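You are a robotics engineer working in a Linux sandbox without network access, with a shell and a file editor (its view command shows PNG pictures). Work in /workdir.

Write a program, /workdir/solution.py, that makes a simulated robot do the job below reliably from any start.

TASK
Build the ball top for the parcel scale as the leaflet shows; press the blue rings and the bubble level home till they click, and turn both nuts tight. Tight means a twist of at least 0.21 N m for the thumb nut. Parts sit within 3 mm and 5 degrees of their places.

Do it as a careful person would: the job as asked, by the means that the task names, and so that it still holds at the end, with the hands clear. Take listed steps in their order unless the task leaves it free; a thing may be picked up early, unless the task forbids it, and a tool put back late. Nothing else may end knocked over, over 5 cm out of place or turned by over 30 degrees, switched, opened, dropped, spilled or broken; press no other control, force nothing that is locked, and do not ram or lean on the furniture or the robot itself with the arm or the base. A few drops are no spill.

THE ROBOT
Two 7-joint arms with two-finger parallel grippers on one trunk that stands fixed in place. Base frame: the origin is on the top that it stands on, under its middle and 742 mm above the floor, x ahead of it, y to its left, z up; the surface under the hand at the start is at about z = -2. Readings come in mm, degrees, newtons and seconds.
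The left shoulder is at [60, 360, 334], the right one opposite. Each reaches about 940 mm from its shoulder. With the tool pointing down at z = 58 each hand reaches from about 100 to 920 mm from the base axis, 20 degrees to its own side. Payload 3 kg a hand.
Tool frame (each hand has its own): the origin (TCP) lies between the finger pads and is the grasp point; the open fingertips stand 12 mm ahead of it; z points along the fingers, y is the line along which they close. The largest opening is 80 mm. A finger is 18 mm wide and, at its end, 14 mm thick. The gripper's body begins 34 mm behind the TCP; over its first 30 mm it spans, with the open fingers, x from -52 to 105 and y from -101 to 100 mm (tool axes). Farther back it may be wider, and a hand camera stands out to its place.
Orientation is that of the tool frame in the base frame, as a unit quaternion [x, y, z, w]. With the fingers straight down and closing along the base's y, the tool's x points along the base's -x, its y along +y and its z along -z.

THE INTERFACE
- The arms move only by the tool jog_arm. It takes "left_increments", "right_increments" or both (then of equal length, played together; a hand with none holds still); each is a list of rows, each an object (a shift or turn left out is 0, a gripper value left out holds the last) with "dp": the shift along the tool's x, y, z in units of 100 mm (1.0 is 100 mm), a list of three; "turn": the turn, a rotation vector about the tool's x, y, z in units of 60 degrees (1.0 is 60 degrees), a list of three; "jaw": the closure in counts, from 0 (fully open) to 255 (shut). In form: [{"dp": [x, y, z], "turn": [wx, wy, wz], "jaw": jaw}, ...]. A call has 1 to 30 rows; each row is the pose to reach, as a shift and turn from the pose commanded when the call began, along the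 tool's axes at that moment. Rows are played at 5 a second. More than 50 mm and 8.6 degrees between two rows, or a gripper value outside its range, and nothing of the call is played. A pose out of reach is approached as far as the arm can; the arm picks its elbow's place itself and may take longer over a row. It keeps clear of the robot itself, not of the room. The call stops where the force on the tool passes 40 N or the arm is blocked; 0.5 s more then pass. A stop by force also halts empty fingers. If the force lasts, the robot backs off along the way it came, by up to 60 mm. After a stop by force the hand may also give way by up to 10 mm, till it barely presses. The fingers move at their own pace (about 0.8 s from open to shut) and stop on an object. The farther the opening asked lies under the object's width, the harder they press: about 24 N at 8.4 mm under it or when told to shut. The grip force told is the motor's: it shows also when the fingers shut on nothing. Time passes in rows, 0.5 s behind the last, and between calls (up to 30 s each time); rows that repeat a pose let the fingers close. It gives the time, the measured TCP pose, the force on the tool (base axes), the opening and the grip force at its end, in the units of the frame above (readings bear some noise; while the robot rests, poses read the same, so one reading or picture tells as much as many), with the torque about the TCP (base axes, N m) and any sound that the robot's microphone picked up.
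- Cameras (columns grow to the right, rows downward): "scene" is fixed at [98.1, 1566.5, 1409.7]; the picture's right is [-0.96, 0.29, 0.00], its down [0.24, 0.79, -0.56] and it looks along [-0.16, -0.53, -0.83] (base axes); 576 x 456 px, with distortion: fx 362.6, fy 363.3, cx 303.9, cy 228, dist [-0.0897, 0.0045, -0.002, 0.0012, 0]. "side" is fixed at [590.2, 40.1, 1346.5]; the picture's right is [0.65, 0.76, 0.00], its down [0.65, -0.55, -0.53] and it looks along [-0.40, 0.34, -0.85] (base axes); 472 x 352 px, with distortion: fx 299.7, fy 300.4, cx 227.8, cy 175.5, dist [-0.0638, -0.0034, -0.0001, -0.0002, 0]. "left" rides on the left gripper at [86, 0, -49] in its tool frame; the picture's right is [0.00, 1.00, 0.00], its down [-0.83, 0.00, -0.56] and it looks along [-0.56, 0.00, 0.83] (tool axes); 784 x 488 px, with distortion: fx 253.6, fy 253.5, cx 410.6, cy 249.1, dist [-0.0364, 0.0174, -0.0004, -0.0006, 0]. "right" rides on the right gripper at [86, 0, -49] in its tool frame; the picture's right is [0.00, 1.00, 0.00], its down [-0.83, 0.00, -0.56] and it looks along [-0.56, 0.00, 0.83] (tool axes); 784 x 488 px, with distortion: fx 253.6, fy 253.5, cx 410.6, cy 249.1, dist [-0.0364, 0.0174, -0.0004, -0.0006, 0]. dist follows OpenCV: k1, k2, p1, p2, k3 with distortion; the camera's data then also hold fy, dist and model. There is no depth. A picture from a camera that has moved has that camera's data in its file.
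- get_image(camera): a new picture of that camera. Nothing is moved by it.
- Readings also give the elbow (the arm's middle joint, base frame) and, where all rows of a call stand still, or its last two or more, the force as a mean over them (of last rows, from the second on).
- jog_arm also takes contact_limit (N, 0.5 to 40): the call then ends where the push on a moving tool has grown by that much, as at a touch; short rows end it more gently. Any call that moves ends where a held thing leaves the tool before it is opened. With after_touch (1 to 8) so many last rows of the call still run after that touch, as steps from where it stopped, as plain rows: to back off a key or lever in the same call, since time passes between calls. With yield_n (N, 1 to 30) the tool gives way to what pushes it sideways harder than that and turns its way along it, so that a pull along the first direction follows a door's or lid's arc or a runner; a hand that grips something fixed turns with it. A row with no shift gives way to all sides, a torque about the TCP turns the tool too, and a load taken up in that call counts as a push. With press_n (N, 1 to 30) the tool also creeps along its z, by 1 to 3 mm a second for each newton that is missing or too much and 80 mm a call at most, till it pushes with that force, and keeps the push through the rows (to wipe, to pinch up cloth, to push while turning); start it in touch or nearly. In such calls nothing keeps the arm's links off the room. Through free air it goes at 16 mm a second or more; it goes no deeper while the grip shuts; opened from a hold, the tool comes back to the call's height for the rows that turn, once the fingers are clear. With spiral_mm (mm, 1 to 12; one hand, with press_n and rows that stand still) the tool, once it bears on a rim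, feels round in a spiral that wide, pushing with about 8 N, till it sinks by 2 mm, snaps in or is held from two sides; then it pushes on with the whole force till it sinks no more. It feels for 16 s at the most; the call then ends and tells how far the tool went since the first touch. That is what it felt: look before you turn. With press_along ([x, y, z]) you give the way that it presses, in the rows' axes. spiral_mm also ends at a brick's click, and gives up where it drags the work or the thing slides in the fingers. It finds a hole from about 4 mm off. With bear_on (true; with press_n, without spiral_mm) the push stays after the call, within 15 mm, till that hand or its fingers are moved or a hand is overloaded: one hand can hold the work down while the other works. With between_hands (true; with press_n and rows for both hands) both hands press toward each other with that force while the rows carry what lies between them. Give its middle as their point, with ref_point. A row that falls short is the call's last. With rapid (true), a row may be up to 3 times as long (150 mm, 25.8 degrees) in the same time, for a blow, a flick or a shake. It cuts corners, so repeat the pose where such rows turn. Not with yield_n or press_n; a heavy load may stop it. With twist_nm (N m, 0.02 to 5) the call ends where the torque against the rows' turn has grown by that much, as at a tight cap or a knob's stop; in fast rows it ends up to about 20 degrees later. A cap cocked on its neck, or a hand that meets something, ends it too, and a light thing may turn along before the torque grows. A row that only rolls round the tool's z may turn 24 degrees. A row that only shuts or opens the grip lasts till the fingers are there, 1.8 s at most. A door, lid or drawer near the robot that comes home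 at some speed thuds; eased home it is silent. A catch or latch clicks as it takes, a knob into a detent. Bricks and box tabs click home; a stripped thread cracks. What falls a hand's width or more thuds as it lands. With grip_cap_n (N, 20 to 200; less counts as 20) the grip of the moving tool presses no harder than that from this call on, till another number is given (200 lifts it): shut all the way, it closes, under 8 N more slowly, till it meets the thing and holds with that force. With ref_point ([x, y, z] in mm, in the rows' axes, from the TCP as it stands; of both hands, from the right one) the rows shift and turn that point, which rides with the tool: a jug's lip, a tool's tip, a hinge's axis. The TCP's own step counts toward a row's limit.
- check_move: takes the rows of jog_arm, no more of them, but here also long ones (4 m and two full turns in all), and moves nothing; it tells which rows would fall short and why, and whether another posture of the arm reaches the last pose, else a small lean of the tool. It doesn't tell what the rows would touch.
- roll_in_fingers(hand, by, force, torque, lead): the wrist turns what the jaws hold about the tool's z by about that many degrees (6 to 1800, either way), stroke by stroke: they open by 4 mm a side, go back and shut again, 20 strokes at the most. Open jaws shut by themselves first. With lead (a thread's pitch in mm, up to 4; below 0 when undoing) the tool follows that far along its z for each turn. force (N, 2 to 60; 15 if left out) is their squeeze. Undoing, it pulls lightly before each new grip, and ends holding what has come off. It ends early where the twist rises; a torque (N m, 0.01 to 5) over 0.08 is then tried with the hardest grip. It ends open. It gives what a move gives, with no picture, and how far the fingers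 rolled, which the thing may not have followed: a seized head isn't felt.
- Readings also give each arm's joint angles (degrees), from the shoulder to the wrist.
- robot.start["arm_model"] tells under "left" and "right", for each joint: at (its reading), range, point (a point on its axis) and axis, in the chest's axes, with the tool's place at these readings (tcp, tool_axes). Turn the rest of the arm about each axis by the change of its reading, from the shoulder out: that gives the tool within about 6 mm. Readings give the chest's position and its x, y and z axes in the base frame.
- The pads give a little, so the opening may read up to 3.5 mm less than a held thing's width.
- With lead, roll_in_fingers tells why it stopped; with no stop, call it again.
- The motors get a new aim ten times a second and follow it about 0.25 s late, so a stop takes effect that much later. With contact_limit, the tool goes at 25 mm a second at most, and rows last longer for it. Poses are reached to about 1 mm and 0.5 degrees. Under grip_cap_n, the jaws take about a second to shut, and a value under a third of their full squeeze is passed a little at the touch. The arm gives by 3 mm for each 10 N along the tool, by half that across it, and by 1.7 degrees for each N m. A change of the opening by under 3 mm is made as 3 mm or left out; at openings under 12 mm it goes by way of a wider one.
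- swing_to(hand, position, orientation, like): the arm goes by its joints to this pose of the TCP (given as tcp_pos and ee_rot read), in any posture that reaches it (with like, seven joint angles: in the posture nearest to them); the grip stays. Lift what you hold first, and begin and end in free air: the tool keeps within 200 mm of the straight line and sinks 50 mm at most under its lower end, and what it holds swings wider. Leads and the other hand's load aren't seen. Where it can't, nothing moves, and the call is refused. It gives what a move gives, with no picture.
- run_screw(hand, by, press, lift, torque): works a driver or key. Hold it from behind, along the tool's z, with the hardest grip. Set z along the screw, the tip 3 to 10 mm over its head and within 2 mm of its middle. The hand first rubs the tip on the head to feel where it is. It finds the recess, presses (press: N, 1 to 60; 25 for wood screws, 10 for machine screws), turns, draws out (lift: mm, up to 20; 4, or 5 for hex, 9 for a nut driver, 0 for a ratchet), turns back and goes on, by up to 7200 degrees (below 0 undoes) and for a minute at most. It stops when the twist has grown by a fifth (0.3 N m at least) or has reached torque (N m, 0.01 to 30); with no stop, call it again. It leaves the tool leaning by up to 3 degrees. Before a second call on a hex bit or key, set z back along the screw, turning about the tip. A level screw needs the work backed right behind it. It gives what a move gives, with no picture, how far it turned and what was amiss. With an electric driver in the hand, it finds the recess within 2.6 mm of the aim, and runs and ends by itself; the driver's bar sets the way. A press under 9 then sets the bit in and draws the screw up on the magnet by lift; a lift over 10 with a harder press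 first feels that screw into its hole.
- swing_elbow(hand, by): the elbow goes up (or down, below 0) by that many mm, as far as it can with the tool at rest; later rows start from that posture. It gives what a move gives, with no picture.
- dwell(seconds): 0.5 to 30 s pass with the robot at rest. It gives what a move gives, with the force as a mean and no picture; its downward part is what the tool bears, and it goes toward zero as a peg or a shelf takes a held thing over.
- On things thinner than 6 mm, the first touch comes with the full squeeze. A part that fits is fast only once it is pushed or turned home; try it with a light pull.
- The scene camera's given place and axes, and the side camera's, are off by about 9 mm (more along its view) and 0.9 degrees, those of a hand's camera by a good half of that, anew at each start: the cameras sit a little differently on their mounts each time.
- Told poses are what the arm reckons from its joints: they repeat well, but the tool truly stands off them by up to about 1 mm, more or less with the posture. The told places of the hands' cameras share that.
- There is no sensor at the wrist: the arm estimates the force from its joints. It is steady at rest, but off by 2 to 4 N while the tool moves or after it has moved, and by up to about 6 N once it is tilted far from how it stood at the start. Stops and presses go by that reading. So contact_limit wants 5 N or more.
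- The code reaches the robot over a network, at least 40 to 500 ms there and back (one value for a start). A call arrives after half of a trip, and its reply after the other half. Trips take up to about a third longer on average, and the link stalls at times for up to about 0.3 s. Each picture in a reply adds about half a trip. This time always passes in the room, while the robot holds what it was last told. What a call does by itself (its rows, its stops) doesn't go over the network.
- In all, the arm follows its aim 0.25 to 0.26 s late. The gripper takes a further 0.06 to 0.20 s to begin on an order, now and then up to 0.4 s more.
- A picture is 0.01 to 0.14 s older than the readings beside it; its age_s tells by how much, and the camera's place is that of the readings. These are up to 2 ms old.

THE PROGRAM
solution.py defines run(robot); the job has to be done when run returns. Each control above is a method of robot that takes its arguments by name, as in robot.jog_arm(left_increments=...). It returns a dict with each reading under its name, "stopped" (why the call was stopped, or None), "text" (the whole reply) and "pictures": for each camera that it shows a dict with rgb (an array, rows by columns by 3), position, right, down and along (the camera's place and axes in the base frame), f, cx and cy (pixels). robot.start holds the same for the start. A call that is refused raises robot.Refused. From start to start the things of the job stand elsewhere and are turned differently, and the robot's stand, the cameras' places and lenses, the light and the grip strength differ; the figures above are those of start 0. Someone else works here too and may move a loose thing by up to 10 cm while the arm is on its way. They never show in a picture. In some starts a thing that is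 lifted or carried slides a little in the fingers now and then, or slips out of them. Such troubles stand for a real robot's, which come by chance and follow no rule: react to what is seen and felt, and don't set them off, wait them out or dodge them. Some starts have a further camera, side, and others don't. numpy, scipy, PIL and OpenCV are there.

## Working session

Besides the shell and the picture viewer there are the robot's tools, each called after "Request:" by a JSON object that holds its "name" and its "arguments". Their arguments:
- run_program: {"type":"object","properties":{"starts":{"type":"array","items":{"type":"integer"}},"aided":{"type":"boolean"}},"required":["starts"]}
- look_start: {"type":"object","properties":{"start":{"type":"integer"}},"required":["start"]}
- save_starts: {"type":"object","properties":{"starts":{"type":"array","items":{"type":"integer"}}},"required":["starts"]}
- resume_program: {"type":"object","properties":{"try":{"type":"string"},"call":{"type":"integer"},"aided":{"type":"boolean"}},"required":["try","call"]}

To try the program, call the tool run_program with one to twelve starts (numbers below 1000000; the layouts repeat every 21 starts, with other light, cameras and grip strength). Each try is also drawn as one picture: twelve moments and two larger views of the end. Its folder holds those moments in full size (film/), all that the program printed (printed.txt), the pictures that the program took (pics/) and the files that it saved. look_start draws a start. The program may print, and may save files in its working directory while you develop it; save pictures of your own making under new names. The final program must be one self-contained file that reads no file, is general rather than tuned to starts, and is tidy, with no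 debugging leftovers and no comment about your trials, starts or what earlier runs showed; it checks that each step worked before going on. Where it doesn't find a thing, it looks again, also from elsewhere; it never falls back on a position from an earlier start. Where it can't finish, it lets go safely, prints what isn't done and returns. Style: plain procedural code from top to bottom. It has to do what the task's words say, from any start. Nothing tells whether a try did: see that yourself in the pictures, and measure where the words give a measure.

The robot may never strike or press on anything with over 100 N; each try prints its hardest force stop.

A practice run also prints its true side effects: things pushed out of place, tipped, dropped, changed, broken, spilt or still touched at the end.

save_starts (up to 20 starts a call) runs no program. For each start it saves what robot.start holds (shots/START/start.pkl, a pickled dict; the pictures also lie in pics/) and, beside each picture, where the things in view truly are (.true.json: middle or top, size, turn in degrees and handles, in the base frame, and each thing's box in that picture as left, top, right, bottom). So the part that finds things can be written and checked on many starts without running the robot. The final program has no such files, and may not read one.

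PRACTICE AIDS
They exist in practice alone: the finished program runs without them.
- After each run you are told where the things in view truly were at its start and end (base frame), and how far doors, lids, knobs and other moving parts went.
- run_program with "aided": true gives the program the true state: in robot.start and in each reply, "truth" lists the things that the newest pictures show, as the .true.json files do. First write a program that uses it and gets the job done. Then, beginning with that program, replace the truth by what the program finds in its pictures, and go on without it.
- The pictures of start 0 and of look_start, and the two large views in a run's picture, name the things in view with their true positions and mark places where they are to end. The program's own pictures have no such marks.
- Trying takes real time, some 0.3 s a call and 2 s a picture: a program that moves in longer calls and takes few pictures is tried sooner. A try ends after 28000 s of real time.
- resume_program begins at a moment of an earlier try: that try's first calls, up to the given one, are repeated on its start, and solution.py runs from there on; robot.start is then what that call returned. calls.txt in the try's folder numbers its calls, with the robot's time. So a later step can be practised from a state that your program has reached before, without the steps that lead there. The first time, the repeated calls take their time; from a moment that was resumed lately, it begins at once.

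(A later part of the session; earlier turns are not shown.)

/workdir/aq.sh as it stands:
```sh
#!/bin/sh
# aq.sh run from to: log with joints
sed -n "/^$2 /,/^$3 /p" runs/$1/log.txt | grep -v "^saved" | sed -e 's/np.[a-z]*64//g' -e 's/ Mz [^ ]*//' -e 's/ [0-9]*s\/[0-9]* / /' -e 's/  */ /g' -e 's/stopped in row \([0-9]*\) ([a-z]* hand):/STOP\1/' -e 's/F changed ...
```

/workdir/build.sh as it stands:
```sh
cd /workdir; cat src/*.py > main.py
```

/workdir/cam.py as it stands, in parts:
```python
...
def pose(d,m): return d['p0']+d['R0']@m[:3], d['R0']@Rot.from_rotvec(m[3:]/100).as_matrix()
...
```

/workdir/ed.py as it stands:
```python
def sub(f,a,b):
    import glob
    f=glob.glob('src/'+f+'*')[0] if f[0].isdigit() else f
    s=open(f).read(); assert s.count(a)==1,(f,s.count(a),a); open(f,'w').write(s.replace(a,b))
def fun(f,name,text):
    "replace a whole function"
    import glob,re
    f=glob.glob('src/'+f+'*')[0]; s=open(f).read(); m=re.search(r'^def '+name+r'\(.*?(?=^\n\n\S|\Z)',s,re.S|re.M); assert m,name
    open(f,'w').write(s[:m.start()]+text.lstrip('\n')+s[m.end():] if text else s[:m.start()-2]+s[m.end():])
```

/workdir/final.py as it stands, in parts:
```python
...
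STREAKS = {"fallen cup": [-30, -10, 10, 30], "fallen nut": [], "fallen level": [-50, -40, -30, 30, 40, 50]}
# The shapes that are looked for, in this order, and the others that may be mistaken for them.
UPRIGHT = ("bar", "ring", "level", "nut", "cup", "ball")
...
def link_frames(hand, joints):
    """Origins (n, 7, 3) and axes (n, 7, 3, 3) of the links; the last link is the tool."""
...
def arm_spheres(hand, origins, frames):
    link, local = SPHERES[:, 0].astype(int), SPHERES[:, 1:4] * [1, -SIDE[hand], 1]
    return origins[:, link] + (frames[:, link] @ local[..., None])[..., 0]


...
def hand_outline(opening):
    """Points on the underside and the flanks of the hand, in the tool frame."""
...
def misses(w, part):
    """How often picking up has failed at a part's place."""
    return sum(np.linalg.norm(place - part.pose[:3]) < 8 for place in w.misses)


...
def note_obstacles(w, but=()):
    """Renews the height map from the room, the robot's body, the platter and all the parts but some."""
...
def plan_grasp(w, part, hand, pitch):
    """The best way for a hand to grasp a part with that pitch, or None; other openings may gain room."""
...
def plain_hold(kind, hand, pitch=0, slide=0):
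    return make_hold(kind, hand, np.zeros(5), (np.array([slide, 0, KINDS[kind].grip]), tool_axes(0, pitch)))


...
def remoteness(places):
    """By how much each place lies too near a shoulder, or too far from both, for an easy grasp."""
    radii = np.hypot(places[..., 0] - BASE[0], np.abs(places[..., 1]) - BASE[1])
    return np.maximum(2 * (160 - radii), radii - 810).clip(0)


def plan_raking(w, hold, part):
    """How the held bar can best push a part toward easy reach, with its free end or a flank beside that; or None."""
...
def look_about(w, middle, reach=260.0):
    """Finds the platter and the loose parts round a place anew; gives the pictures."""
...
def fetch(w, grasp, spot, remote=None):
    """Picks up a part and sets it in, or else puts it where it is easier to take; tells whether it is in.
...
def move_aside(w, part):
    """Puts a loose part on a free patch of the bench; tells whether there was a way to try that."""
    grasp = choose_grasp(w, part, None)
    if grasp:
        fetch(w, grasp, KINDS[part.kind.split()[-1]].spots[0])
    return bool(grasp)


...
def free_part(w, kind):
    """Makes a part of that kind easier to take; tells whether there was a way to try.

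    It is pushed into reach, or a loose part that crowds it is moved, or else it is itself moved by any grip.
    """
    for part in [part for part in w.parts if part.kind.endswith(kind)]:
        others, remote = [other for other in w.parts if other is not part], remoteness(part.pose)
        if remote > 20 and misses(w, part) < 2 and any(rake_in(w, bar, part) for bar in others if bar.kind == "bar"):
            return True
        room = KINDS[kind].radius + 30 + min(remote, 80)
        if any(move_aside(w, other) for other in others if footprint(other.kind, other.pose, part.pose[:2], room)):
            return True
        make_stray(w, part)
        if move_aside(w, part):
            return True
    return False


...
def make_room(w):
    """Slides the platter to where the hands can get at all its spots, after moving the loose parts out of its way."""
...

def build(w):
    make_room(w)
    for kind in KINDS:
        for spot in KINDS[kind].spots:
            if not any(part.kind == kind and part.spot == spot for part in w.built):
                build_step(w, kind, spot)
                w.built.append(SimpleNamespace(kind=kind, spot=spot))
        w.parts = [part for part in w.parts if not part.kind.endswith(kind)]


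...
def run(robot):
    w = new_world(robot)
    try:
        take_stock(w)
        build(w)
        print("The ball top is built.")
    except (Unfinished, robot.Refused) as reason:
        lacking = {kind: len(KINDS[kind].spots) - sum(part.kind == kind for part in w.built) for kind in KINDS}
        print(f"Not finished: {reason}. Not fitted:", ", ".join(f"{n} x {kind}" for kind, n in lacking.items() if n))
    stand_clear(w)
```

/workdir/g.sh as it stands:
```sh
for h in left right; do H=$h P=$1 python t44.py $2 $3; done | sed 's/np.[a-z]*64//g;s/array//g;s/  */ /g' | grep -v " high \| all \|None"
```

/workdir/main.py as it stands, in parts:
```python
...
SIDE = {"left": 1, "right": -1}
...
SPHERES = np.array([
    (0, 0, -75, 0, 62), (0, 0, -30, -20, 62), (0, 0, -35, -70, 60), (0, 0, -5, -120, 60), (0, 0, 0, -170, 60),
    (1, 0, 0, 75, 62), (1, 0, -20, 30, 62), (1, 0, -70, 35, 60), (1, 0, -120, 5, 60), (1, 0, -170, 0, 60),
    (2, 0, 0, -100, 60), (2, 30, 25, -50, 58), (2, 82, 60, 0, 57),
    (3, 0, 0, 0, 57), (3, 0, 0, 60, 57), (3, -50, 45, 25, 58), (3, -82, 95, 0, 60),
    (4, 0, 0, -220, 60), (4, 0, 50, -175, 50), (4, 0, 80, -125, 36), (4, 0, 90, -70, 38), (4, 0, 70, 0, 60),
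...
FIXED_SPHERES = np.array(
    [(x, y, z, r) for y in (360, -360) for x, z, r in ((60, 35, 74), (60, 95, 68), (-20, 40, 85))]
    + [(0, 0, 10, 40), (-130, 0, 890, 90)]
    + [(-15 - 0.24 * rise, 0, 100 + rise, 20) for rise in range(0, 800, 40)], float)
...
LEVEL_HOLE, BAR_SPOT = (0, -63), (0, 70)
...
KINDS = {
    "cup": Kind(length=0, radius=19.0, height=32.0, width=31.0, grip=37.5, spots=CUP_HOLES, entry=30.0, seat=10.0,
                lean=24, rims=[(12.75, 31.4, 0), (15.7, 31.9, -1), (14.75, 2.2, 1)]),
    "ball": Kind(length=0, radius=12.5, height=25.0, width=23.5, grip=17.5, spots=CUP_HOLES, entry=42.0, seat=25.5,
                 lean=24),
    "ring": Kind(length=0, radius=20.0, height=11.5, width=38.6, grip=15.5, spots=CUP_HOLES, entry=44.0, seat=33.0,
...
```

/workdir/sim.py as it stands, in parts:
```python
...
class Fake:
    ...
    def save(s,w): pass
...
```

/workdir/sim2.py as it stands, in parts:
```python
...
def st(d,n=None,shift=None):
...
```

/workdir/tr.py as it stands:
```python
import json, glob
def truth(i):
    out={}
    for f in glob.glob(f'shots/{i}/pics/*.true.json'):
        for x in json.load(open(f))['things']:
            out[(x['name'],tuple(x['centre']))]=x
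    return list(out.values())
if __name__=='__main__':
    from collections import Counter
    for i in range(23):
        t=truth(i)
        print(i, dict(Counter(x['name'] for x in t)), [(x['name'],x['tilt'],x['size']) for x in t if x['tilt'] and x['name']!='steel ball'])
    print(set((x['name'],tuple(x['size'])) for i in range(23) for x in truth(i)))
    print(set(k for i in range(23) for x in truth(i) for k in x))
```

View /workdir/v/a.png

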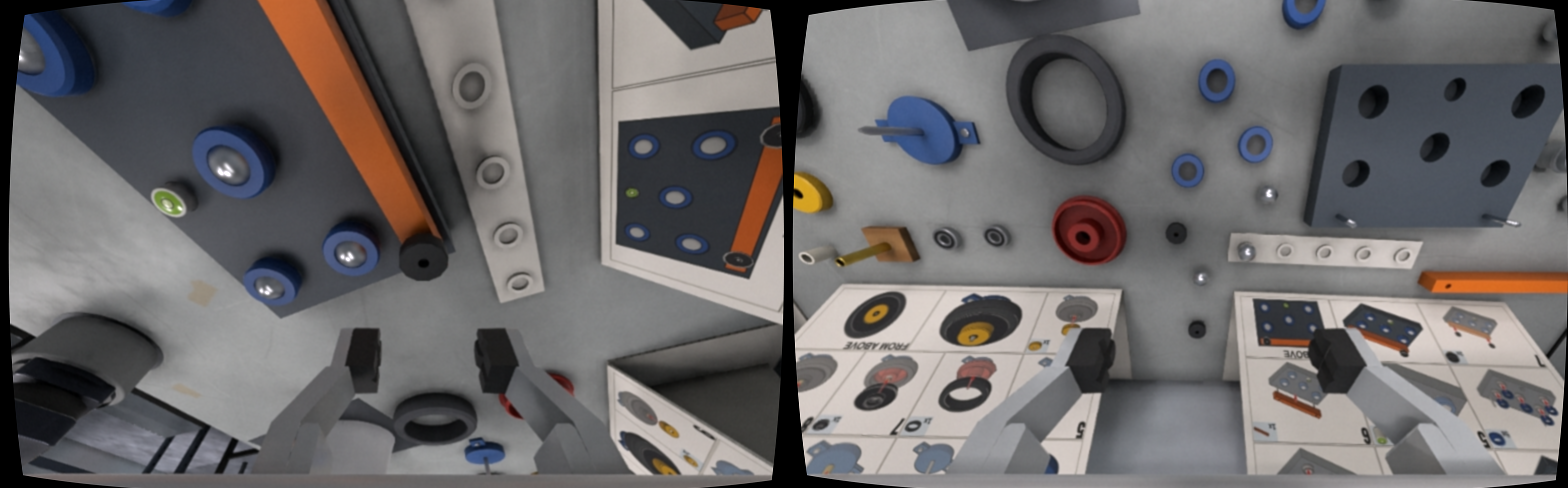

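Request:
{"name": "run_program", "arguments": {"starts": [161,162,163,164,165,166]}}

```text
start 161: the program ran to its end; ended at 1187 s after 635 calls; force stops 0; side effects: none; picture: runs/063_start161/film.png
truly, at the start (base frame, mm): ball top platter middle [338.0, 203.0, 26.0], turned -101.0 degrees; ball cup middle [254.0, 491.0, 9.0], turned -44.0 degrees; steel ball middle [361.0, 412.0, 5.0], turned -112.0 degrees; ball cup middle [426.0, 466.0, 9.0], turned 160.0 degrees; steel ball middle [433.0, -60.0, 5.0], turned 149.0 degrees; ball cup middle [428.0, 533.0, 9.0], turned 74.0 degrees; steel ball middle [486.0, 224.0, 11.0], turned 160.0 degrees; ball cup middle [478.0, 395.0, 9.0], turned -99.0 degrees; steel ball middle [279.0, -83.0, 5.0], turned 145.0 degrees; ball cup middle [503.0, 515.0, 9.0], turned 25.0 degrees; steel ball middle [484.0, 167.0, 14.0], turned -24.0 degrees; stop bar middle [554.0, 410.0, 6.0], turned -96.0 degrees; retaining ring middle [249.0, 35.0, -2.0], turned 54.0 degrees; retaining ring middle [217.0, -30.0, -2.0], turned 131.0 degrees; retaining ring middle [159.0, 45.0, -2.0], turned 21.0 degrees; retaining ring middle [204.0, 274.0, -2.0], turned -155.0 degrees
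truly, at the end (base frame, mm): ball top platter middle [338.0, 203.0, 26.0], turned -101.0 degrees; steel ball middle [342.0, 120.0, 31.0], turned 159.0 degrees; ball cup middle [329.0, 204.0, 19.0], turned 80.0 degrees; steel ball middle [271.0, 135.0, 31.0], turned -35.0 degrees; ball cup middle [271.0, 135.0, 19.0], turned 53.0 degrees; steel ball middle [372.0, 278.0, 31.0], turned -153.0 degrees; ball cup middle [372.0, 278.0, 19.0], turned -131.0 degrees; steel ball middle [329.0, 204.0, 31.0], turned 150.0 degrees; ball cup middle [341.0, 120.0, 19.0], turned -66.0 degrees; steel ball middle [302.0, 291.0, 31.0], turned 86.0 degrees; stop bar middle [406.0, 189.0, 36.0], turned 79.0 degrees; retaining ring middle [302.0, 292.0, 32.0], turned 83.0 degrees; retaining ring middle [372.0, 278.0, 32.0], turned -41.0 degrees; retaining ring middle [329.0, 204.0, 32.0], turned 60.0 degrees; retaining ring middle [271.0, 135.0, 32.0], turned -114.0 degrees; retaining ring middle [341.0, 120.0, 32.0], turned 83.0 degrees
The ball top is built.

start 162: the program ran to its end; ended at 1062 s after 623 calls; force stops 0; side effects: none; picture: runs/063_start162/film.png
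truly, at the start (base frame, mm): ball top platter middle [491.0, 444.0, 24.0], turned -120.0 degrees; ball cup middle [412.0, 698.0, 6.0], turned 72.0 degrees; steel ball middle [694.0, 638.0, 3.0], turned 142.0 degrees; ball cup middle [451.0, 817.0, 6.0], turned -48.0 degrees; steel ball middle [663.0, 360.0, 3.0], turned 151.0 degrees; ball cup middle [647.0, 679.0, 6.0], turned -149.0 degrees; steel ball middle [437.0, 228.0, 3.0], turned 89.0 degrees; ball cup middle [580.0, 688.0, 6.0], turned -32.0 degrees; steel ball middle [476.0, 31.0, 3.0], turned -4.0 degrees; ball cup middle [654.0, 563.0, 6.0], turned 164.0 degrees; steel ball middle [287.0, 228.0, 3.0], turned -25.0 degrees; stop bar middle [728.0, 573.0, 3.0], turned -116.0 degrees; retaining ring middle [308.0, 423.0, -4.0], turned -160.0 degrees; retaining ring middle [210.0, 241.0, -4.0], turned 28.0 degrees; retaining ring middle [384.0, 565.0, -4.0], turned 10.0 degrees; retaining ring middle [611.0, 48.0, -4.0], turned -130.0 degrees
truly, at the end (base frame, mm): ball top platter middle [492.0, 444.0, 24.0], turned -120.0 degrees; ball cup middle [487.0, 539.0, 16.0], turned -133.0 degrees; steel ball middle [468.0, 366.0, 29.0], turned 102.0 degrees; ball cup middle [485.0, 448.0, 16.0], turned -117.0 degrees; steel ball middle [406.0, 402.0, 29.0], turned 18.0 degrees; ball cup middle [469.0, 365.0, 16.0], turned 35.0 degrees; steel ball middle [550.0, 503.0, 29.0], turned -93.0 degrees; ball cup middle [550.0, 503.0, 16.0], turned -53.0 degrees; steel ball middle [487.0, 538.0, 29.0], turned 165.0 degrees; ball cup middle [406.0, 401.0, 16.0], turned -90.0 degrees; steel ball middle [485.0, 449.0, 29.0], turned 132.0 degrees; stop bar middle [552.0, 408.0, 33.0], turned -120.0 degrees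; retaining ring middle [485.0, 448.0, 29.0], turned -19.0 degrees; retaining ring middle [487.0, 539.0, 29.0], turned -41.0 degrees; retaining ring middle [550.0, 503.0, 29.0], turned -118.0 degrees; retaining ring middle [406.0, 401.0, 29.0], turned 93.0 degrees
The ball top is built.

start 163: the program ran to its end; ended at 1858 s after 910 calls; force stops 0; side effects: none; picture: runs/063_start163/film.png
truly, at the start (base frame, mm): ball top platter middle [329.0, 298.0, 32.0], turned -90.0 degrees; ball cup middle [209.0, 483.0, 15.0], turned 95.0 degrees; steel ball middle [416.0, 518.0, 11.0], turned 82.0 degrees; ball cup middle [293.0, 557.0, 15.0], turned -155.0 degrees; steel ball middle [502.0, 205.0, 11.0], turned 96.0 degrees; ball cup middle [201.0, 636.0, 15.0], turned -165.0 degrees; steel ball middle [465.0, 325.0, 18.0], turned -35.0 degrees; ball cup middle [362.0, 565.0, 15.0], turned -104.0 degrees; steel ball middle [314.0, 102.0, 11.0], turned -13.0 degrees; ball cup middle [554.0, 573.0, 15.0], turned 57.0 degrees; steel ball middle [310.0, 51.0, 11.0], turned -6.0 degrees; stop bar middle [459.0, 478.0, 12.0], turned -93.0 degrees; retaining ring middle [117.0, 216.0, 5.0], turned -87.0 degrees; retaining ring middle [257.0, 22.0, 5.0], turned 170.0 degrees; retaining ring middle [114.0, 29.0, 5.0], turned -26.0 degrees; retaining ring middle [409.0, -1.0, 5.0], turned 161.0 degrees
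truly, at the end (base frame, mm): ball top platter middle [328.0, 299.0, 32.0], turned -90.0 degrees; ball cup middle [277.0, 220.0, 25.0], turned 64.0 degrees; steel ball middle [276.0, 379.0, 37.0], turned -112.0 degrees; ball cup middle [321.0, 300.0, 25.0], turned 144.0 degrees; steel ball middle [277.0, 220.0, 37.0], turned 18.0 degrees; ball cup middle [276.0, 379.0, 25.0], turned 30.0 degrees; steel ball middle [348.0, 379.0, 37.0], turned 32.0 degrees; ball cup middle [349.0, 219.0, 25.0], turned -174.0 degrees; steel ball middle [321.0, 299.0, 37.0], turned 57.0 degrees; ball cup middle [348.0, 380.0, 25.0], turned 146.0 degrees; steel ball middle [348.0, 219.0, 37.0], turned 23.0 degrees; stop bar middle [399.0, 299.0, 42.0], turned -90.0 degrees; retaining ring middle [277.0, 220.0, 38.0], turned -7.0 degrees; retaining ring middle [349.0, 219.0, 38.0], turned 139.0 degrees; retaining ring middle [276.0, 379.0, 38.0], turned 75.0 degrees; retaining ring middle [348.0, 380.0, 38.0], turned 171.0 degrees
Not finished: the nut wouldn't go in. Not fitted: 1 x nut

start 164: the program ran to its end; ended at 1214 s after 643 calls; force stops 0; side effects: none; picture: runs/063_start164/film.png
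truly, at the start (base frame, mm): ball top platter middle [334.0, 94.0, 28.0], turned -101.0 degrees; ball cup middle [375.0, 366.0, 10.0], turned 133.0 degrees; steel ball middle [437.0, -97.0, 13.0], turned 156.0 degrees; ball cup middle [425.0, 257.0, 10.0], turned 144.0 degrees; steel ball middle [533.0, 2.0, 7.0], turned 83.0 degrees; ball cup middle [166.0, 209.0, 10.0], turned 18.0 degrees; steel ball middle [459.0, -222.0, 7.0], turned -109.0 degrees; ball cup middle [224.0, 326.0, 10.0], turned 3.0 degrees; steel ball middle [214.0, -74.0, 7.0], turned 175.0 degrees; ball cup middle [356.0, 272.0, 10.0], turned 170.0 degrees; steel ball middle [460.0, -174.0, 7.0], turned -131.0 degrees; stop bar middle [539.0, 260.0, 7.0], turned -114.0 degrees; retaining ring middle [179.0, 103.0, 0.0], turned -140.0 degrees; retaining ring middle [122.0, -19.0, 0.0], turned -132.0 degrees; retaining ring middle [193.0, -163.0, 0.0], turned 174.0 degrees; retaining ring middle [96.0, -153.0, 0.0], turned -105.0 degrees
truly, at the end (base frame, mm): ball top platter middle [333.0, 94.0, 28.0], turned -101.0 degrees; steel ball middle [369.0, 168.0, 33.0], turned -71.0 degrees; ball cup middle [337.0, 11.0, 20.0], turned 54.0 degrees; steel ball middle [267.0, 26.0, 33.0], turned -58.0 degrees; steel ball middle [325.0, 96.0, 33.0], turned -155.0 degrees; ball cup middle [267.0, 26.0, 20.0], turned 36.0 degrees; steel ball middle [338.0, 11.0, 33.0], turned 155.0 degrees; ball cup middle [325.0, 96.0, 20.0], turned 114.0 degrees; steel ball middle [299.0, 182.0, 33.0], turned 159.0 degrees; stop bar middle [401.0, 80.0, 37.0], turned -101.0 degrees; retaining ring middle [337.0, 11.0, 33.0], turned 39.0 degrees; retaining ring middle [267.0, 26.0, 33.0], turned -45.0 degrees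; retaining ring middle [369.0, 168.0, 33.0], turned -157.0 degrees; retaining ring middle [298.0, 182.0, 33.0], turned -109.0 degrees; retaining ring middle [325.0, 96.0, 33.0], turned 36.0 degrees; bubble level middle [271.0, 106.0, 24.0], turned 136.0 degrees
The ball top is built.

start 165: the program ran to its end; ended at 1207 s after 606 calls; force stops 0; side effects: none; picture: runs/063_start165/film.png
truly, at the start (base frame, mm): ball top platter middle [351.0, 279.0, 25.0], turned -101.0 degrees; ball cup middle [515.0, 426.0, 7.0], turned -48.0 degrees; steel ball middle [455.0, 23.0, 4.0], turned 92.0 degrees; ball cup middle [147.0, 481.0, 7.0], turned -146.0 degrees; steel ball middle [309.0, 121.0, 4.0], turned -72.0 degrees; ball cup middle [382.0, 480.0, 7.0], turned -125.0 degrees; steel ball middle [555.0, 277.0, 4.0], turned 8.0 degrees; ball cup middle [219.0, 444.0, 7.0], turned -16.0 degrees; steel ball middle [378.0, 100.0, 4.0], turned -28.0 degrees; ball cup middle [314.0, 503.0, 7.0], turned 171.0 degrees; steel ball middle [201.0, 231.0, 4.0], turned -75.0 degrees; stop bar middle [549.0, 517.0, 4.0], turned 169.0 degrees; retaining ring middle [548.0, -48.0, -3.0], turned 62.0 degrees; retaining ring middle [253.0, 56.0, -3.0], turned 172.0 degrees; retaining ring middle [225.0, 306.0, -3.0], turned 176.0 degrees; retaining ring middle [196.0, 162.0, -3.0], turned -36.0 degrees
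truly, at the end (base frame, mm): ball top platter middle [351.0, 279.0, 25.0], turned -101.0 degrees; ball cup middle [343.0, 281.0, 17.0], turned -57.0 degrees; steel ball middle [343.0, 281.0, 30.0], turned 81.0 degrees; ball cup middle [285.0, 211.0, 17.0], turned 124.0 degrees; steel ball middle [356.0, 196.0, 30.0], turned -172.0 degrees; ball cup middle [356.0, 196.0, 17.0], turned 124.0 degrees; steel ball middle [285.0, 211.0, 30.0], turned -150.0 degrees; ball cup middle [314.0, 368.0, 17.0], turned 23.0 degrees; steel ball middle [385.0, 353.0, 30.0], turned 153.0 degrees; ball cup middle [385.0, 353.0, 17.0], turned -120.0 degrees; steel ball middle [314.0, 367.0, 30.0], turned -45.0 degrees; stop bar middle [419.0, 266.0, 34.0], turned 79.0 degrees; retaining ring middle [314.0, 368.0, 30.0], turned 102.0 degrees; retaining ring middle [385.0, 353.0, 30.0], turned 92.0 degrees; retaining ring middle [285.0, 211.0, 30.0], turned -74.0 degrees; retaining ring middle [343.0, 281.0, 30.0], turned -7.0 degrees
The ball top is built.

start 166: the program ran to its end; ended at 1100 s after 667 calls; force stops 0; side effects: none; picture: runs/063_start166/film.png
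truly, at the start (base frame, mm): ball top platter middle [344.0, 97.0, 24.0], turned 81.0 degrees; ball cup middle [466.0, 399.0, 7.0], turned 71.0 degrees; steel ball middle [332.0, 420.0, 3.0], turned -64.0 degrees; ball cup middle [319.0, 338.0, 7.0], turned 154.0 degrees; steel ball middle [559.0, 244.0, 3.0], turned -39.0 degrees; ball cup middle [392.0, 300.0, 7.0], turned 99.0 degrees; steel ball middle [494.0, 139.0, 8.0], turned 14.0 degrees; ball cup middle [243.0, 280.0, 7.0], turned -6.0 degrees; steel ball middle [73.0, -75.0, 3.0], turned -76.0 degrees; ball cup middle [176.0, 217.0, 7.0], turned -128.0 degrees; steel ball middle [562.0, -178.0, 3.0], turned -18.0 degrees; stop bar middle [526.0, 296.0, 4.0], turned -99.0 degrees; retaining ring middle [178.0, 71.0, -4.0], turned 15.0 degrees; retaining ring middle [230.0, -83.0, -4.0], turned 161.0 degrees; retaining ring middle [295.0, -95.0, -4.0], turned 25.0 degrees; retaining ring middle [411.0, -177.0, -4.0], turned -159.0 degrees
truly, at the end (base frame, mm): ball top platter middle [343.0, 97.0, 24.0], turned 81.0 degrees; steel ball middle [311.0, 20.0, 29.0], turned -23.0 degrees; steel ball middle [352.0, 95.0, 29.0], turned -34.0 degrees; steel ball middle [336.0, 179.0, 29.0], turned 119.0 degrees; ball cup middle [382.0, 9.0, 17.0], turned -133.0 degrees; steel ball middle [407.0, 168.0, 29.0], turned -66.0 degrees; steel ball middle [383.0, 9.0, 29.0], turned -80.0 degrees; stop bar middle [275.0, 108.0, 34.0], turned 81.0 degrees; retaining ring middle [352.0, 95.0, 30.0], turned 16.0 degrees; retaining ring middle [407.0, 168.0, 30.0], turned -145.0 degrees; retaining ring middle [311.0, 20.0, 30.0], turned -25.0 degrees; retaining ring middle [336.0, 179.0, 30.0], turned -72.0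 degrees; retaining ring middle [382.0, 9.0, 30.0], turned 50.0 degrees; bubble level middle [406.0, 87.0, 21.0], turned 83.0 degrees; thumb nut middle [261.0, 18.0, 55.0], turned -109.0 degrees; thumb nut middle [288.0, 196.0, 55.0], turned 16.0 degrees
The ball top is built.
```

```bash
cd /workdir; python sm.py 063 | cut -c1-520; grep -n "STEP.*nut\|looked\|left the tool\|check nut" runs/063_start163/log.txt | sed -e 's/np.[a-z]*64//g' | tail -42 | cut -c1-150
```

```text
063_start161  SHIFT [0. 0.]|cu FAIL@88 looka|cu|cu|cu|cu-24 held[-2 0 2 0 0]|Uc~|cu|ba|ba|ba|baR(0.1) FAIL@296 looka|ba|ri|ri|ri|riR|ri-12|le|ba|nu 2080:T-0.09 2110:T-0.31(0.55)|nu 2100:T-0.18 2130:T-0.16
063_start162  SHIFT [0. 0.]|cu SLIP@82 FAIL@82 looka|cu|cu|cu|cu|cu|ba|ba held[2 0 3 0 0]|ba|ba-12(-0.2) FAIL@267 looka(-0.0)|ba|ba-12|ri|ri|ri|ri-12|ri|le|ba|nu 2100:T-0.11 2130:T-0.19|nus 2140:T-0.24 2170:T-0.19
063_start163  SHIFT [0. 0.]|cu|cu|cu12|cu-12|cu12|ba|ba|baR|ba12|ba-12|riR|ri|riR|ri12|riR-12|le-12s|bass|nu 2090:T-0.05 2120:T-0.22|nuR-33~ FAIL@562 looka looka(0.0)|nuR-33~ SHORT@593 SHORT@594 FAIL@596 looka|Sn-12~ FAIL@621 looka looka(0.0) looke|nuR-36~ SLIP@699 FAIL@702 looka|Sn-12~ FAIL@725 looka looka(0.0)|Sn-12~ FAIL@758 looka|Sn-12~ FAIL@782 looka|Sn-12~ FAIL@802 looka|Sn-12~ FAIL@822 looka|nuR-36~ FAIL@840 looka|Sn-12~ FAIL@869 looka|nuR-36~ FAIL@888 looka
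063_start164  SHIFT [0. 0.]|cu|cu held[ 1 0 -4 0 0]|cu|cuR-12 FAIL@147 looka|cuR-24|cuR-24s|ba|ba|ba|ba|ba-12(0.19) FAIL@305 looka|ri|ri|ri|ri-12 tipsT|ri-12|les|ba|nu 1490:T0.03 2440:T0.0 2470:T-0.21|nu 900:F0.3 1800:F-0.26 2130:T0.01 2160:T-0.08
063_start165  SHIFT [0. 0.]|cu|cu|cu|cu12 held[-1 0 2 0 0]|cu-12 held[-4 0 3 0 0]|ba|ba|ba|baR-12|ba-12(0.47)|ri|ri|riR|ri|ri-12|le|bass|nu 2100:T-0.09 2130:T-0.25|nuR 1800:T0.01 2440:T0.04 2470:T-0.19(0.59)
063_start166  SHIFT [0. 0.]|cu held[0 0 2 0 0]|cu|cu held[-1 0 2 0 0]s|cuR-12 SLIP@147 FAIL@148 looka|cuR-12|Fc36~|cu-12 held[0 0 2 0 0]|ba|ba|ba|ba|ba-24(0.4) FAIL@322 looka|ri|ri|ri|ri|ri SLIP@436 FAIL@436 looka|ri FAIL@456 looka|ris|le|ba|nu 2100:T0.11 2130:T-0.06|nuR 2110:T-0.3 2140:T-0.11
701:STEP nut (-90, 70) [480.   19.6  -1.4] left 1.6 True 41.0 pitch 0 [  0   0  18   0 250] 0 [(5), (5)] [ 0.  0. 80.]
783:   check nut (-90, 70) 0.75
785:STEP nut (90, 70) [141.9 276.5  -1.4] right 43.5 False 41.0 pitch -33 [-10  -1  21   0 122] 0 [(5), (4)] [80.  0. 80.]
813:   looked about 5 [] []
827:   looked about 5 [] []
828:   check nut (90, 70) 0.0
829:STEP nut (90, 70) [142.6 276.4  -0.8] right 54.6 False 41.0 pitch -33 [ -8   0  21   0 124] 0 [(5), (4)] [57. 57. 80.]
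861:   looked about 5 [] []
862:STEP Snut (90, 70) [-43.2 531.1  -0.9] left 19.5 False 42.0 pitch -12 [  0   0  17   0 250] 0 [(5), (5)] [ 0.  0. 80.]
890:   looked about 5 ['nut'] []
906:   looked about 5 ['nut'] []
907:   check nut (90, 70) 0.0
954:   looked everywhere 19 ['nut'] []
955:STEP nut (90, 70) [141.9 276.6  -0.8] right 68.7 False 41.0 pitch -36 [ -8   0  24   0 126] 0 [(5), (3)] [-57. -57.  80.]
967:699 1302s/1708 jog_a r [146.5 270.3  23.4] F [3 2 0] Mz 0.08 op 0.0 q [ 35  56  41 118 -14  -1 -56]  stopped in row 2 (right hand): the held thing
990:   looked about 5 [] []
991:STEP Snut (90, 70) [-43.1 531.1  -1. ] left 31.4 False 42.0 pitch -12 [  0   0  17   0 250] 0 [(5), (5)] [ 0.  0. 80.]
1018:   looked about 5 ['nut'] []
1033:   looked about 5 [] []
1034:   check nut (90, 70) 0.0
1035:STEP Snut (90, 70) [-43.1 531.1  -1. ] left 43.4 False 42.0 pitch -12 [  0   0  17   0 240] 0 [(5), (5)] [ 0.  0. 80.]
1063:   looked about 5 [] []
1064:STEP Snut (90, 70) [-43.1 531.1  -1. ] left 55.6 False 42.0 pitch -12 [  0   0  17   0 260] 0 [(5), (5)] [ 0.  0. 80.]
1087:   looked about 5 [] []
1088:STEP Snut (90, 70) [-43.1 531.1  -1. ] left 67.1 False 42.0 pitch -12 [  0   0  17   0 250] 0 [(5), (5)] [ 0.  0. 80.]
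1111:   looked about 5 [] []
1112:STEP Snut (90, 70) [-43.1 531.1  -1. ] left 79.2 False 42.0 pitch -12 [  0   0  17   0 250] 0 [(5), (5)] [ 0.  0. 80.]
1135:   looked about 5 [] []
1136:STEP nut (90, 70) [141.8 276.5  -0.8] right 81.9 False 41.0 pitch -36 [ -8   1  24   0 122] 0 [(4), (3)] [80.  0. 80.]
1166:   looked about 5 [] []
1167:STEP Snut (90, 70) [-43.1 531.1  -1. ] left 91.5 False 42.0 pitch -12 [  0   0  17   0 270] 0 [(5), (5)] [ 0.  0. 80.]
1197:   looked about 5 [] []
1198:STEP nut (90, 70) [141.8 276.5  -0.8] right 94.8 False 41.0 pitch -36 [ -9   1  24   0 127] 0 [(4), (3)] [-57. -57.  80.]
1228:   looked about 5 [] []
```

```bash
cd /workdir && sh aq.sh 063_start163 554 562 220; echo; sh aq.sh 063_start163 589 596 330; echo; sh aq.sh 063_start163 693 700 170; echo; sh aq.sh 063_start163 836 839 170;  sh aq.sh 063_start163 884 887 170; grep -l "STEP nut.*\[14[0-9]\.[0-9 ]* *27[0-9]" runs/*/log.txt; cat runs/063_start163/printed.txt | tail -2
```

```text
554 l [398.1 389.5 132.7] F [1 0 0] op 38.3 q [-68 -26 74 164 49 34 -86] 
555 pic 103 left
 platter 0.83 [-1.1 -0.1 0. 0.1]
 check nut (-90, 70) 0.75
STEP nut (90, 70) [141.9 276.5 -1.4] right 43.5 False 41.0 pitch -33 [-10 -1 21 0 122] 0 [(5), (4)] [80. 0. 80.]
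556 swing l [273.6 378.8 672.8] F [2 1 1] op 38.3 q [-5 -45 0 105 0 120 0] dq 0
557 r [274.1 -360. 672.5] F [0 2 0] op 40.6 q [0 -45 0 105 0 120 0] 
558 swing r [520.1 -25.2 418.8] F [1 1 1] op 40.6 q [17 -1 19 108 -1 70 -31] dq 3
559 swing r [227.3 269.7 100.4] F [2 2 0] op 40.6 q [28 44 44 118 -3 10 -60] dq 1
560 pic 104 right
 seen again nut 0.26 0.5 [-0.9 0.8 0.]
561 r [227.7 268.8 100.4] F [2 2 0] op 40.6 q [28 44 44 118 -3 10 -60] 
562 r [227.7 268.8 100.4] F [2 2 0] op 40.6 q [28 44 44 118 -3 10 -60] 

589 swing r [542. -15.7 424.7] F [1 0 0] op 40.6 q [18 4 21 101 -10 73 -24] dq 2
590 swing r [442. 196.1 223.] F [1 2 0] op 40.6 q [25 28 33 104 -16 44 -34] dq 1
591 swing r [204.2 325.9 100.9] F [2 2 0] op 40.6 q [31 54 46 106 -23 16 -45] dq 0
592 pic 115 right
 seen again nut 0.4 0.62 [-0.6 0.2 0.]
593 r conta=10 [167.4 289.9 74.9] F [2 2 0] op 40.6 q [33 51 44 116 -24 7 -42] right hand out of reach, approached as far as the arm can: row 13 (row 13: the arm would meet the robot's body
594 r [167.5 289.9 74.8] F [2 2 0] op 40.6 q [33 51 44 116 -24 7 -42] right hand out of reach, approached as far as the arm can: row 1 (row 1: the arm would meet the robot's body; 
595 r [167.5 289.9 74.8] F [2 2 0] op 40.6 q [33 51 44 116 -24 7 -42] 
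596 r [203.6 326.3 100.3] F [1 1 1] op 40.6 q [31 54 46 106 -23 16 -45] 

693 swing r [486.6 -15. 375.9] F [1 2 1] op 40.6 q [16 -4 24 117 -2 62 -27] dq 2
694 swing r [89.6 213.9 103.3] F [3 2 0] op 40.6 q [29 40 50 136 -10 -5 -50] dq 3
695 pic 151 right
 seen again nut 0.42 0.39 [-0.1 -0.1 -0.]
696 r conta=10 [146.1 270.1 63.5] F [2 2 0] op 40.6 q [32 51 45 121 -12 2 -55] 
697 r [146.7 270.1 54.4] F [2 3 0] op 40.6 q [33 52 44 120 -13 1 -55] 
698 r conta=6 [146.6 270.3 23.6] F [3 1 0] op 40.6 q [35 56 41 118 -14 -1 -56] 
699 r [146.5 270.3 23.4] F [3 2 0] op 0.0 q [35 56 41 118 -14 -1 -56] STOP2 the held thing left the tool; cp is now the measured one
700 r [146.6 270.3 23.5] F [3 2 0] op 41.5 q [35 56 41 118 -14 -1 -56] 

836 swing r [514.6 -14.5 415.3] F [2 2 -2] op 41.5 q [16 -1 21 108 3 69 -34] dq 3
837 swing r [225.8 268.9 102.5] F [1 2 0] op 41.5 q [26 46 47 120 1 8 -65] dq 3
838 pic 192 right
 seen again nut 0.27 0.07 [-3. -5.6 -0.]
839 r [226. 268.8 102.5] F [1 2 0] op 41.5 q [26 46 47 120 1 8 -66] 
884 swing r [503.5 -35. 375.1] F [1 3 0] op 41.5 q [18 -4 21 117 -9 63 -23] dq 4
885 swing r [89.3 211.6 103.] F [1 1 0] op 41.5 q [28 41 49 136 -22 -4 -41] dq 1
886 pic 204 right
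 seen again nut 0.17 0.07 [-4.5 -7. 0.]
887 r [89.6 211.7 103.2] F [1 1 0] op 41.5 q [28 41 49 136 -22 -4 -41] 
runs/032_start58/log.txt
runs/036_start79/log.txt
runs/051_start16/log.txt
runs/052_start142/log.txt
runs/063_start163/log.txt
Not finished: the nut wouldn't go in. Not fitted: 1 x nut
```

```bash
cd /workdir && grep "STEP nut.*\[14[0-9]\.[0-9 ]* *27[0-9]" runs/0[35]*/log.txt | sed -e 's/np.[a-z]*64//g' | cut -c1-170 | tail -6; python - <<'E'
import glob,re,numpy as np
rows=[]
for f in sorted(glob.glob('/workdir/runs/0[4-6]*/log.txt')):
    L=open(f).read().split('\n')
    for i,l in enumerate(L):
        m=re.match(r'STEP (\w+) \(.*?\) \[(.*?)\] (\w+) ([\d.]+) (\w+) ([\d.]+) pitch (-?\d+) \[(.*?)\]',l)
        if m and m[1] in('cup','ball','ring','nut','level'):
            p=np.array(m[2].split(),float); r=np.hypot(p[0]-60,abs(p[1])-360)
            if r<150 or r>830:
                j=i+1; ok='ok'
                while j<len(L) and not L[j].startswith('STEP'):
                    if L[j].startswith('FAILED'): ok='FAIL'
                    j+=1
                if j-i<5: ok='noway'
                rows.append((round(r),m[1],f[14:-8],m[3][0],m[4],m[7],m[8].split()[0],ok))
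for r in sorted(rows): print(*r)
E
```

```text
runs/032_start58/log.txt:STEP nut (90, 70) [141.2 276.6  -6.4] right 132.9 False 80 pitch -33 [ -9 -22  21   1 104] 0 [(1), (3)] [ -0. -80.  80.]
runs/032_start58/log.txt:STEP nut (90, 70) [141.2 276.6  -6.4] left 148.5 False 80 pitch 46 [ 10 -22  21   2 342] 0 [(1), (2)] [ -0. -80.  80.]
runs/036_start79/log.txt:STEP nut (90, 70) [141.5 276.6  -4.2] right 44.5 False 41.0 pitch -33 [-10   0  21   0 126] 0 [(3), (3)] [57. 57. 80.]
runs/036_start79/log.txt:STEP nut (90, 70) [141.2 276.6  -4.3] right 53.6 False 41.0 pitch -36 [ -6   1  24   0 128] 0 [(4), (3)] [-57. -57.  80.]
runs/051_start16/log.txt:STEP nut (90, 70) [142.3 277.3  -7.5] right 43.4 False 41.0 pitch -33 [-10   0  21   0 125] 0 [(3), (4)] [80.  0. 80.]
runs/052_start142/log.txt:STEP nut (90, 70) [140.9 276.4  -2.5] right 43.1 False 41.0 pitch -36 [ -6   1  23   0 126] 0 [(4), (3)] [80.  0. 80.]
110 cup 044_start30 l 42.8 60 3 ok
116 nut 052_start142 r 43.1 -36 -6 ok
117 nut 051_start16 r 43.4 -33 -10 FAIL
117 nut 063_start163 r 43.5 -33 -10 FAIL
117 nut 063_start163 r 68.7 -36 -8 FAIL
117 nut 063_start163 r 81.9 -36 -8 FAIL
117 nut 063_start163 r 94.8 -36 -9 FAIL
118 nut 063_start163 r 54.6 -33 -8 FAIL
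121 ring 061_start148 r 39.8 -33 -5 ok
130 cup 062_start155 r 28.2 -24 -8 FAIL
130 cup 062_start155 r 40.8 -36 0 ok
131 cup 059_start8 r 27.0 -24 -5 FAIL
131 cup 059_start8 r 40.8 -36 0 ok
132 cup 049_start133 l 30.9 53 0 ok
132 cup 051_start7 l 31.1 60 0 ok
132 cup 061_start154 l 29.1 -12 -4 ok
132 level 044_start30 l 30.1 -12 -1 ok
135 cup 050_start3 r 28.7 -36 0 ok
135 cup 053_start150 r 27.7 -33 0 ok
137 ring 053_start146 r 29.7 -33 0 ok
138 ring 044_start126 l 45.4 -12 -5 ok
140 ring 044_start126 l 24.2 -12 -3 FAIL
140 ring 044_start126 r 31.3 -12 -3 FAIL
141 cup 053_start146 l 23.9 -12 -2 ok
142 cup 062_start157 l 29.5 53 0 ok
143 cup 044_start115 l 22.3 -12 0 ok
143 cup 049_start136 l 24.0 -12 0 ok
144 ring 044_start115 r 20.4 -12 -1 ok
144 ring 049_start136 r 17.3 -12 0 FAIL
144 ring 049_start136 r 28.7 -12 0 ok
144 ring 051_start10 r 30.8 -12 -3 ok
144 ring 062_start157 r 23.8 -24 0 ok
145 cup 051_start10 l 24.2 -12 0 ok
145 ring 051_start10 l 22.2 -12 0 FAIL
148 cup 040_start39 l 19.4 -12 0 ok
148 cup 063_start165 l 20.0 -12 0 ok
148 level 052_start142 l 22.7 -12 0 ok
149 level 051_start16 l 21.0 -12 0 FAIL
149 level 063_start163 l 22.4 -12 0 ok
150 ring 040_start22 l 18.2 -12 0 ok
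844 cup 061_start149 l 8.3 -24 0 ok
845 cup 049_start135 l 40.6 46 3 ok
845 cup 062_start156 l 41.9 53 2 ok
848 cup 049_start137 l 8.3 -24 0 ok
871 ball 049_start137 l 22.7 -33 0 ok
```

```bash
cd /workdir && python - <<'E'
from ed import *
fun('90','rake_in','''
def rake_in(w, part):
    """Takes the bar by its end and pushes a remote part toward easy reach; tells whether there was a way to try.

    A bar whose end is hard to get at is first put on a free patch.
    """
    bar = next((other for other in w.parts if other.kind == "bar" and other is not part), None)
    if not bar or misses(w, part) > 1:
        return False
    ways = list(product(SIDE, KINDS["rake bar"].pitches))
    note_obstacles(w, but=[bar, part])
    plans = [plan_raking(w, plain_hold("bar", *way, *KINDS["rake bar"].slides), part) for way in ways]
    note_obstacles(w, but=[bar])
    handle = SimpleNamespace(kind="rake bar", pose=bar.pose)
    grasps = [plan and plan_grasp(w, handle, *way) for way, plan in zip(ways, plans)]
    note_obstacles(w)
    grasp = grasps[np.argmin([grasp.cost + plan.cost if grasp else np.inf for grasp, plan in zip(grasps, plans)])]
    if not grasp or grasp.cost > 12 or misses(w, bar):
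        return any(plans) and move_aside(w, bar)
    grasp.part, grasp.direct = bar, False
    w.misses.append(part.pose[:3].copy())
    fetch(w, grasp, BAR_SPOT, part)
    look_about(w, part.pose)
    return True


def gather(w, kind):
    """Pushes in the parts of a kind that lie too near or too far for a sure grasp."""
    for _ in range(4):
        if not any(rake_in(w, part) for part in w.parts if part.kind == kind and remoteness(part.pose) > 70):
            break
''')
sub('90','''        if remote > 20 and misses(w, part) < 2 and any(rake_in(w, bar, part) for bar in others if bar.kind == "bar"):
''','''        if remote > 20 and rake_in(w, part):
''')
sub('90','''def build(w):
    w.robot.save(w)
    make_room(w)
    for kind in KINDS:
''','''def build(w):
    """Fits all parts in the leaflet's order. The nuts are gathered a step early, while the bar is still loose."""
    w.robot.save(w)
    make_room(w)
    for kind in ORDER:
        gather(w, "nut" if kind == "bar" else kind)
''')
sub('90','for part in w.built) for kind in KINDS}','for part in w.built) for kind in ORDER}')
sub('00','''# The shapes that are looked for, in''','''ORDER = ("cup", "ball", "ring", "level", "bar", "nut")
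# The shapes that are looked for, in''')
E
sh build.sh; grep -n "STEP bar" -B3 runs/063_start163/log.txt | cut -c1-100; (timeout 550 python sim2.py 044_start30 > /tmp/a.txt 2>&1 &); timeout 550 python sim2.py 063_start163 470 2>&1 | tail -3 | cut -c1-700; sleep 100; cut -c1-900 /tmp/a.txt
```

```text
658-464 pic 95 left
659-   platter 0.83 [ 0.1  0.3  0.1 -0.1]
660-saved 464
661:STEP bar (0, 70) [459.9 478.1  -1.1] left 1.1 True 32.0 pitch 0 [  0   0  22   0 180] 0 [np.int6
67s SHIFT [0. 0.] [] [26. 26.], bar[460 478]l c11 RELAY o32 [  0   0  22   0 180] r54 [ 0  0 80], bar[480 524]l c10 RELAY o32 [ 0  0 22  0  0] r55 [ 0  0 80], bar[480 524]l c10 RELAY o32 [ 0  0 22  0  0] r55 [ 0  0 80], bar[480 524]l c10 RELAY o32 [-100    0   22    0  180] r44 [ 0  0 80], RAKE None, b, n, nut[142 277]r c56 p-33 RELAY o41 [ -9   0  21   0 127] r53 [80  0 80], nut[105 174]r c14 o41 [  0  -3  18   5 248] r55 [80  0 80] OK
```

```bash
cd /workdir && cat /tmp/a.txt | cut -c1-900; cat > t98.py <<'E'
from sim2 import *
import main
bp=main.best_pose
def spy(w,hand,places,axes,costs,*a,**k):
    if 'strokes' in k:
        o=np.argsort(costs)[:6]
        print('  cands',np.isfinite(costs).sum(),(costs<100).sum(),[(*map(int,np.unravel_index(i,(72,3,2,4))),round(min(costs[i],9999))) for i in o])
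    return bp(w,hand,places,axes,costs,*a,**k)
main.best_pose=spy
d,n=sys.argv[1],int(sys.argv[2])
w=st(d,n); part=max(w.parts,key=lambda p:remoteness(p.pose)*(p.kind!='bar')); bar=[p for p in w.parts if p.kind=='bar'][0]; print(d,w.platter,part.kind,part.pose,remoteness(part.pose),[(p.kind,p.pose[:2].round()) for p in w.parts][:5])
for pitch,h in product((0,-24,-33),SIDE):
    note_obstacles(w,but=[part,bar]); p=plan_raking(w,plain_hold('bar',h,pitch,-100),part); note_obstacles(w,but=[bar])
    g=p and plan_grasp(w,SimpleNamespace(kind='rake bar',pose=bar.pose),h,pitch)
    print(h,pitch,p and (p.place,p.shift,round(p.cost,1),p.joints.round()),g and round(g.cost,1))
E
python t98.py 063_start163 470
```

```text
063_start163 [329.74 299.47  29.4  269.59   0.  ] nut [141.91 276.53  -1.43   0.     0.  ] 86.1003995238402 [('bar', array([460., 478.])), ('nut', array([480.,  20.])), ('nut', array([142., 277.]))]
  cands 186 10 [(5, 0, 1, 0, 10), (6, 0, 1, 0, 12), (6, 0, 1, 1, 32), (5, 0, 1, 1, 37), (48, 0, 1, 0, 38), (16, 0, 0, 3, 47)]
left 0 (array([289.16, 531.57,  24.57]), array([-55.  , -95.26,   0.  ]), np.float64(48.6), array([   7.,   24.,  -71.,  150., -132.,  -31.,  -47.])) 17.5
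  cands 186 10 [(5, 0, 1, 0, 10), (6, 0, 1, 0, 12), (6, 0, 1, 1, 32), (5, 0, 1, 1, 37), (48, 0, 1, 0, 38), (16, 0, 0, 3, 47)]
right 0 None None
  cands 186 8 [(5, 0, 1, 1, 1), (5, 0, 1, 0, 11), (6, 0, 1, 1, 32), (48, 0, 1, 1, 33), (48, 0, 1, 0, 38), (6, 0, 1, 0, 44)]
left -24 None None
  cands 186 8 [(5, 0, 1, 1, 1), (5, 0, 1, 0, 11), (6, 0, 1, 1, 32), (48, 0, 1, 1, 33), (48, 0, 1, 0, 38), (6, 0, 1, 0, 44)]
right -24 None None
  cands 186 9 [(5, 0, 1, 1, 1), (5, 0, 1, 0, 11), (48, 0, 1, 0, 38), (48, 0, 1, 1, 59), (6, 0, 1, 1, 60), (6, 0, 1, 0, 71)]
left -33 (array([289.16, 531.57,  24.57]), array([-55.  , -95.26,   0.  ]), np.float64(39.4), array([ -42.,    2.,   -0.,  155.,   12.,   55., -171.])) 16.5
  cands 186 9 [(5, 0, 1, 1, 1), (5, 0, 1, 0, 11), (48, 0, 1, 0, 38), (48, 0, 1, 1, 59), (6, 0, 1, 1, 60), (6, 0, 1, 0, 71)]
right -33 None None
```

```bash
cd /workdir && grep -h "robot's body" runs/0[4-6]*/log.txt | wc -l; cat > t99.py <<'E'
from ld import *
import re
for f in sorted(glob.glob('runs/0[3-6]*/log.txt')):
    if f[5:8]<'036': continue
    for l in open(f):
        if "robot's body" in l and ' jog_a ' in l:
            h='left' if l.split()[3]=='l' else 'right'; q=np.array(re.search(r' q \[(.*?)\]',l)[1].split(),float); p=np.array(re.search(r'\[(.*?)\]',l)[1].split(),float); op=float(re.search(r'op ([\d.]+)',l)[1])
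            o,fr=link_frames(h,q); out=hand_outline(op); P=p+out@fr[0,6].T; r=np.hypot(P[:,0]-60,abs(P[:,1])-360); k=r.argmin()
            c=arm_spheres(h,o,fr)[0]; g=np.linalg.norm(c[10:,None]-FIXED_SPHERES[6:,:3],axis=2)-SPHERES[10:,4:]-FIXED_SPHERES[6:,3]
            print(f[5:-8],l.split()[0],h[0],p,op,'depth',round(101.5-r[k],1),out[k],'z',P[k,2].round(),'mast',g.min().round(),np.unravel_index(g.argmin(),g.shape)[0]+10,re.search(r"body(.{0,70})",l)[1])
E
python t99.py | cut -c1-210
```

```text
13
036_start79 634 r [162.8 285.5  68.6] 41.4 depth -1.2 [-51.  15. -40.] z 130.0 mast 142.0 21 
036_start79 635 r [162.8 285.5  68.5] 41.4 depth -1.2 [-51.  15. -40.] z 130.0 mast 142.0 21 ; 
044_start126 363 l [190.4 298.7  58.6] 52.1 depth -0.7 [-22.  92. -52.] z 116.0 mast 228.0 29 ;
044_start126 364 l [190.5 298.9  57.6] 52.1 depth -1.2 [-51.  15. -40.] z 107.0 mast 228.0 29 ; s
044_start126 393 r [191.2 298.8  56.8] 52.1 depth -1.8 [-51.  15. -40.] z 106.0 mast 170.0 19 ; 
049_start136 409 r [110.5 222.3  55.9] 51.5 depth -2.3 [-51. -15. -40.] z 105.0 mast 79.0 21 
049_start136 410 r [109.4 222.8  55.8] 51.5 depth -1.5 [-51. -15. -40.] z 105.0 mast 79.0 21 ; 
051_start10 500 l [116.8 224.4  59. ] 51.9 depth -3.3 [-51. -15. -40.] z 109.0 mast 130.0 29 ;
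051_start10 501 l [116.8 224.5  59. ] 51.9 depth -3.2 [-51. -15. -40.] z 109.0 mast 130.0 29 ; s
059_start1072 749 r [155.9 122.9  19.1] 20.3 depth -121.2 [-51.  15. -40.] z 77.0 mast 15.0 21 ); cp is now the measured one
059_start1072 824 r [155.  121.   29.5] 20.2 depth -122.7 [-51.  15. -40.] z 87.0 mast 10.0 21 ); cp is now the measured one
059_start8 346 r [189.1 321.8  66.7] 50.4 depth -2.8 [-9.  39.2 12. ] z 63.0 mast 211.0 20 ; 
062_start155 211 r [189.4 319.5  67.1] 49.4 depth -2.1 [-9.  38.7 12. ] z 61.0 mast 187.0 21 ; 
063_start163 593 r [167.4 289.9  74.9] 40.6 depth -2.1 [-51.  15. -40.] z 136.0 mast 140.0 21 
063_start163 594 r [167.5 289.9  74.8] 40.6 depth -2.2 [-51.  15. -40.] z 136.0 mast 140.0 21 ; 
```

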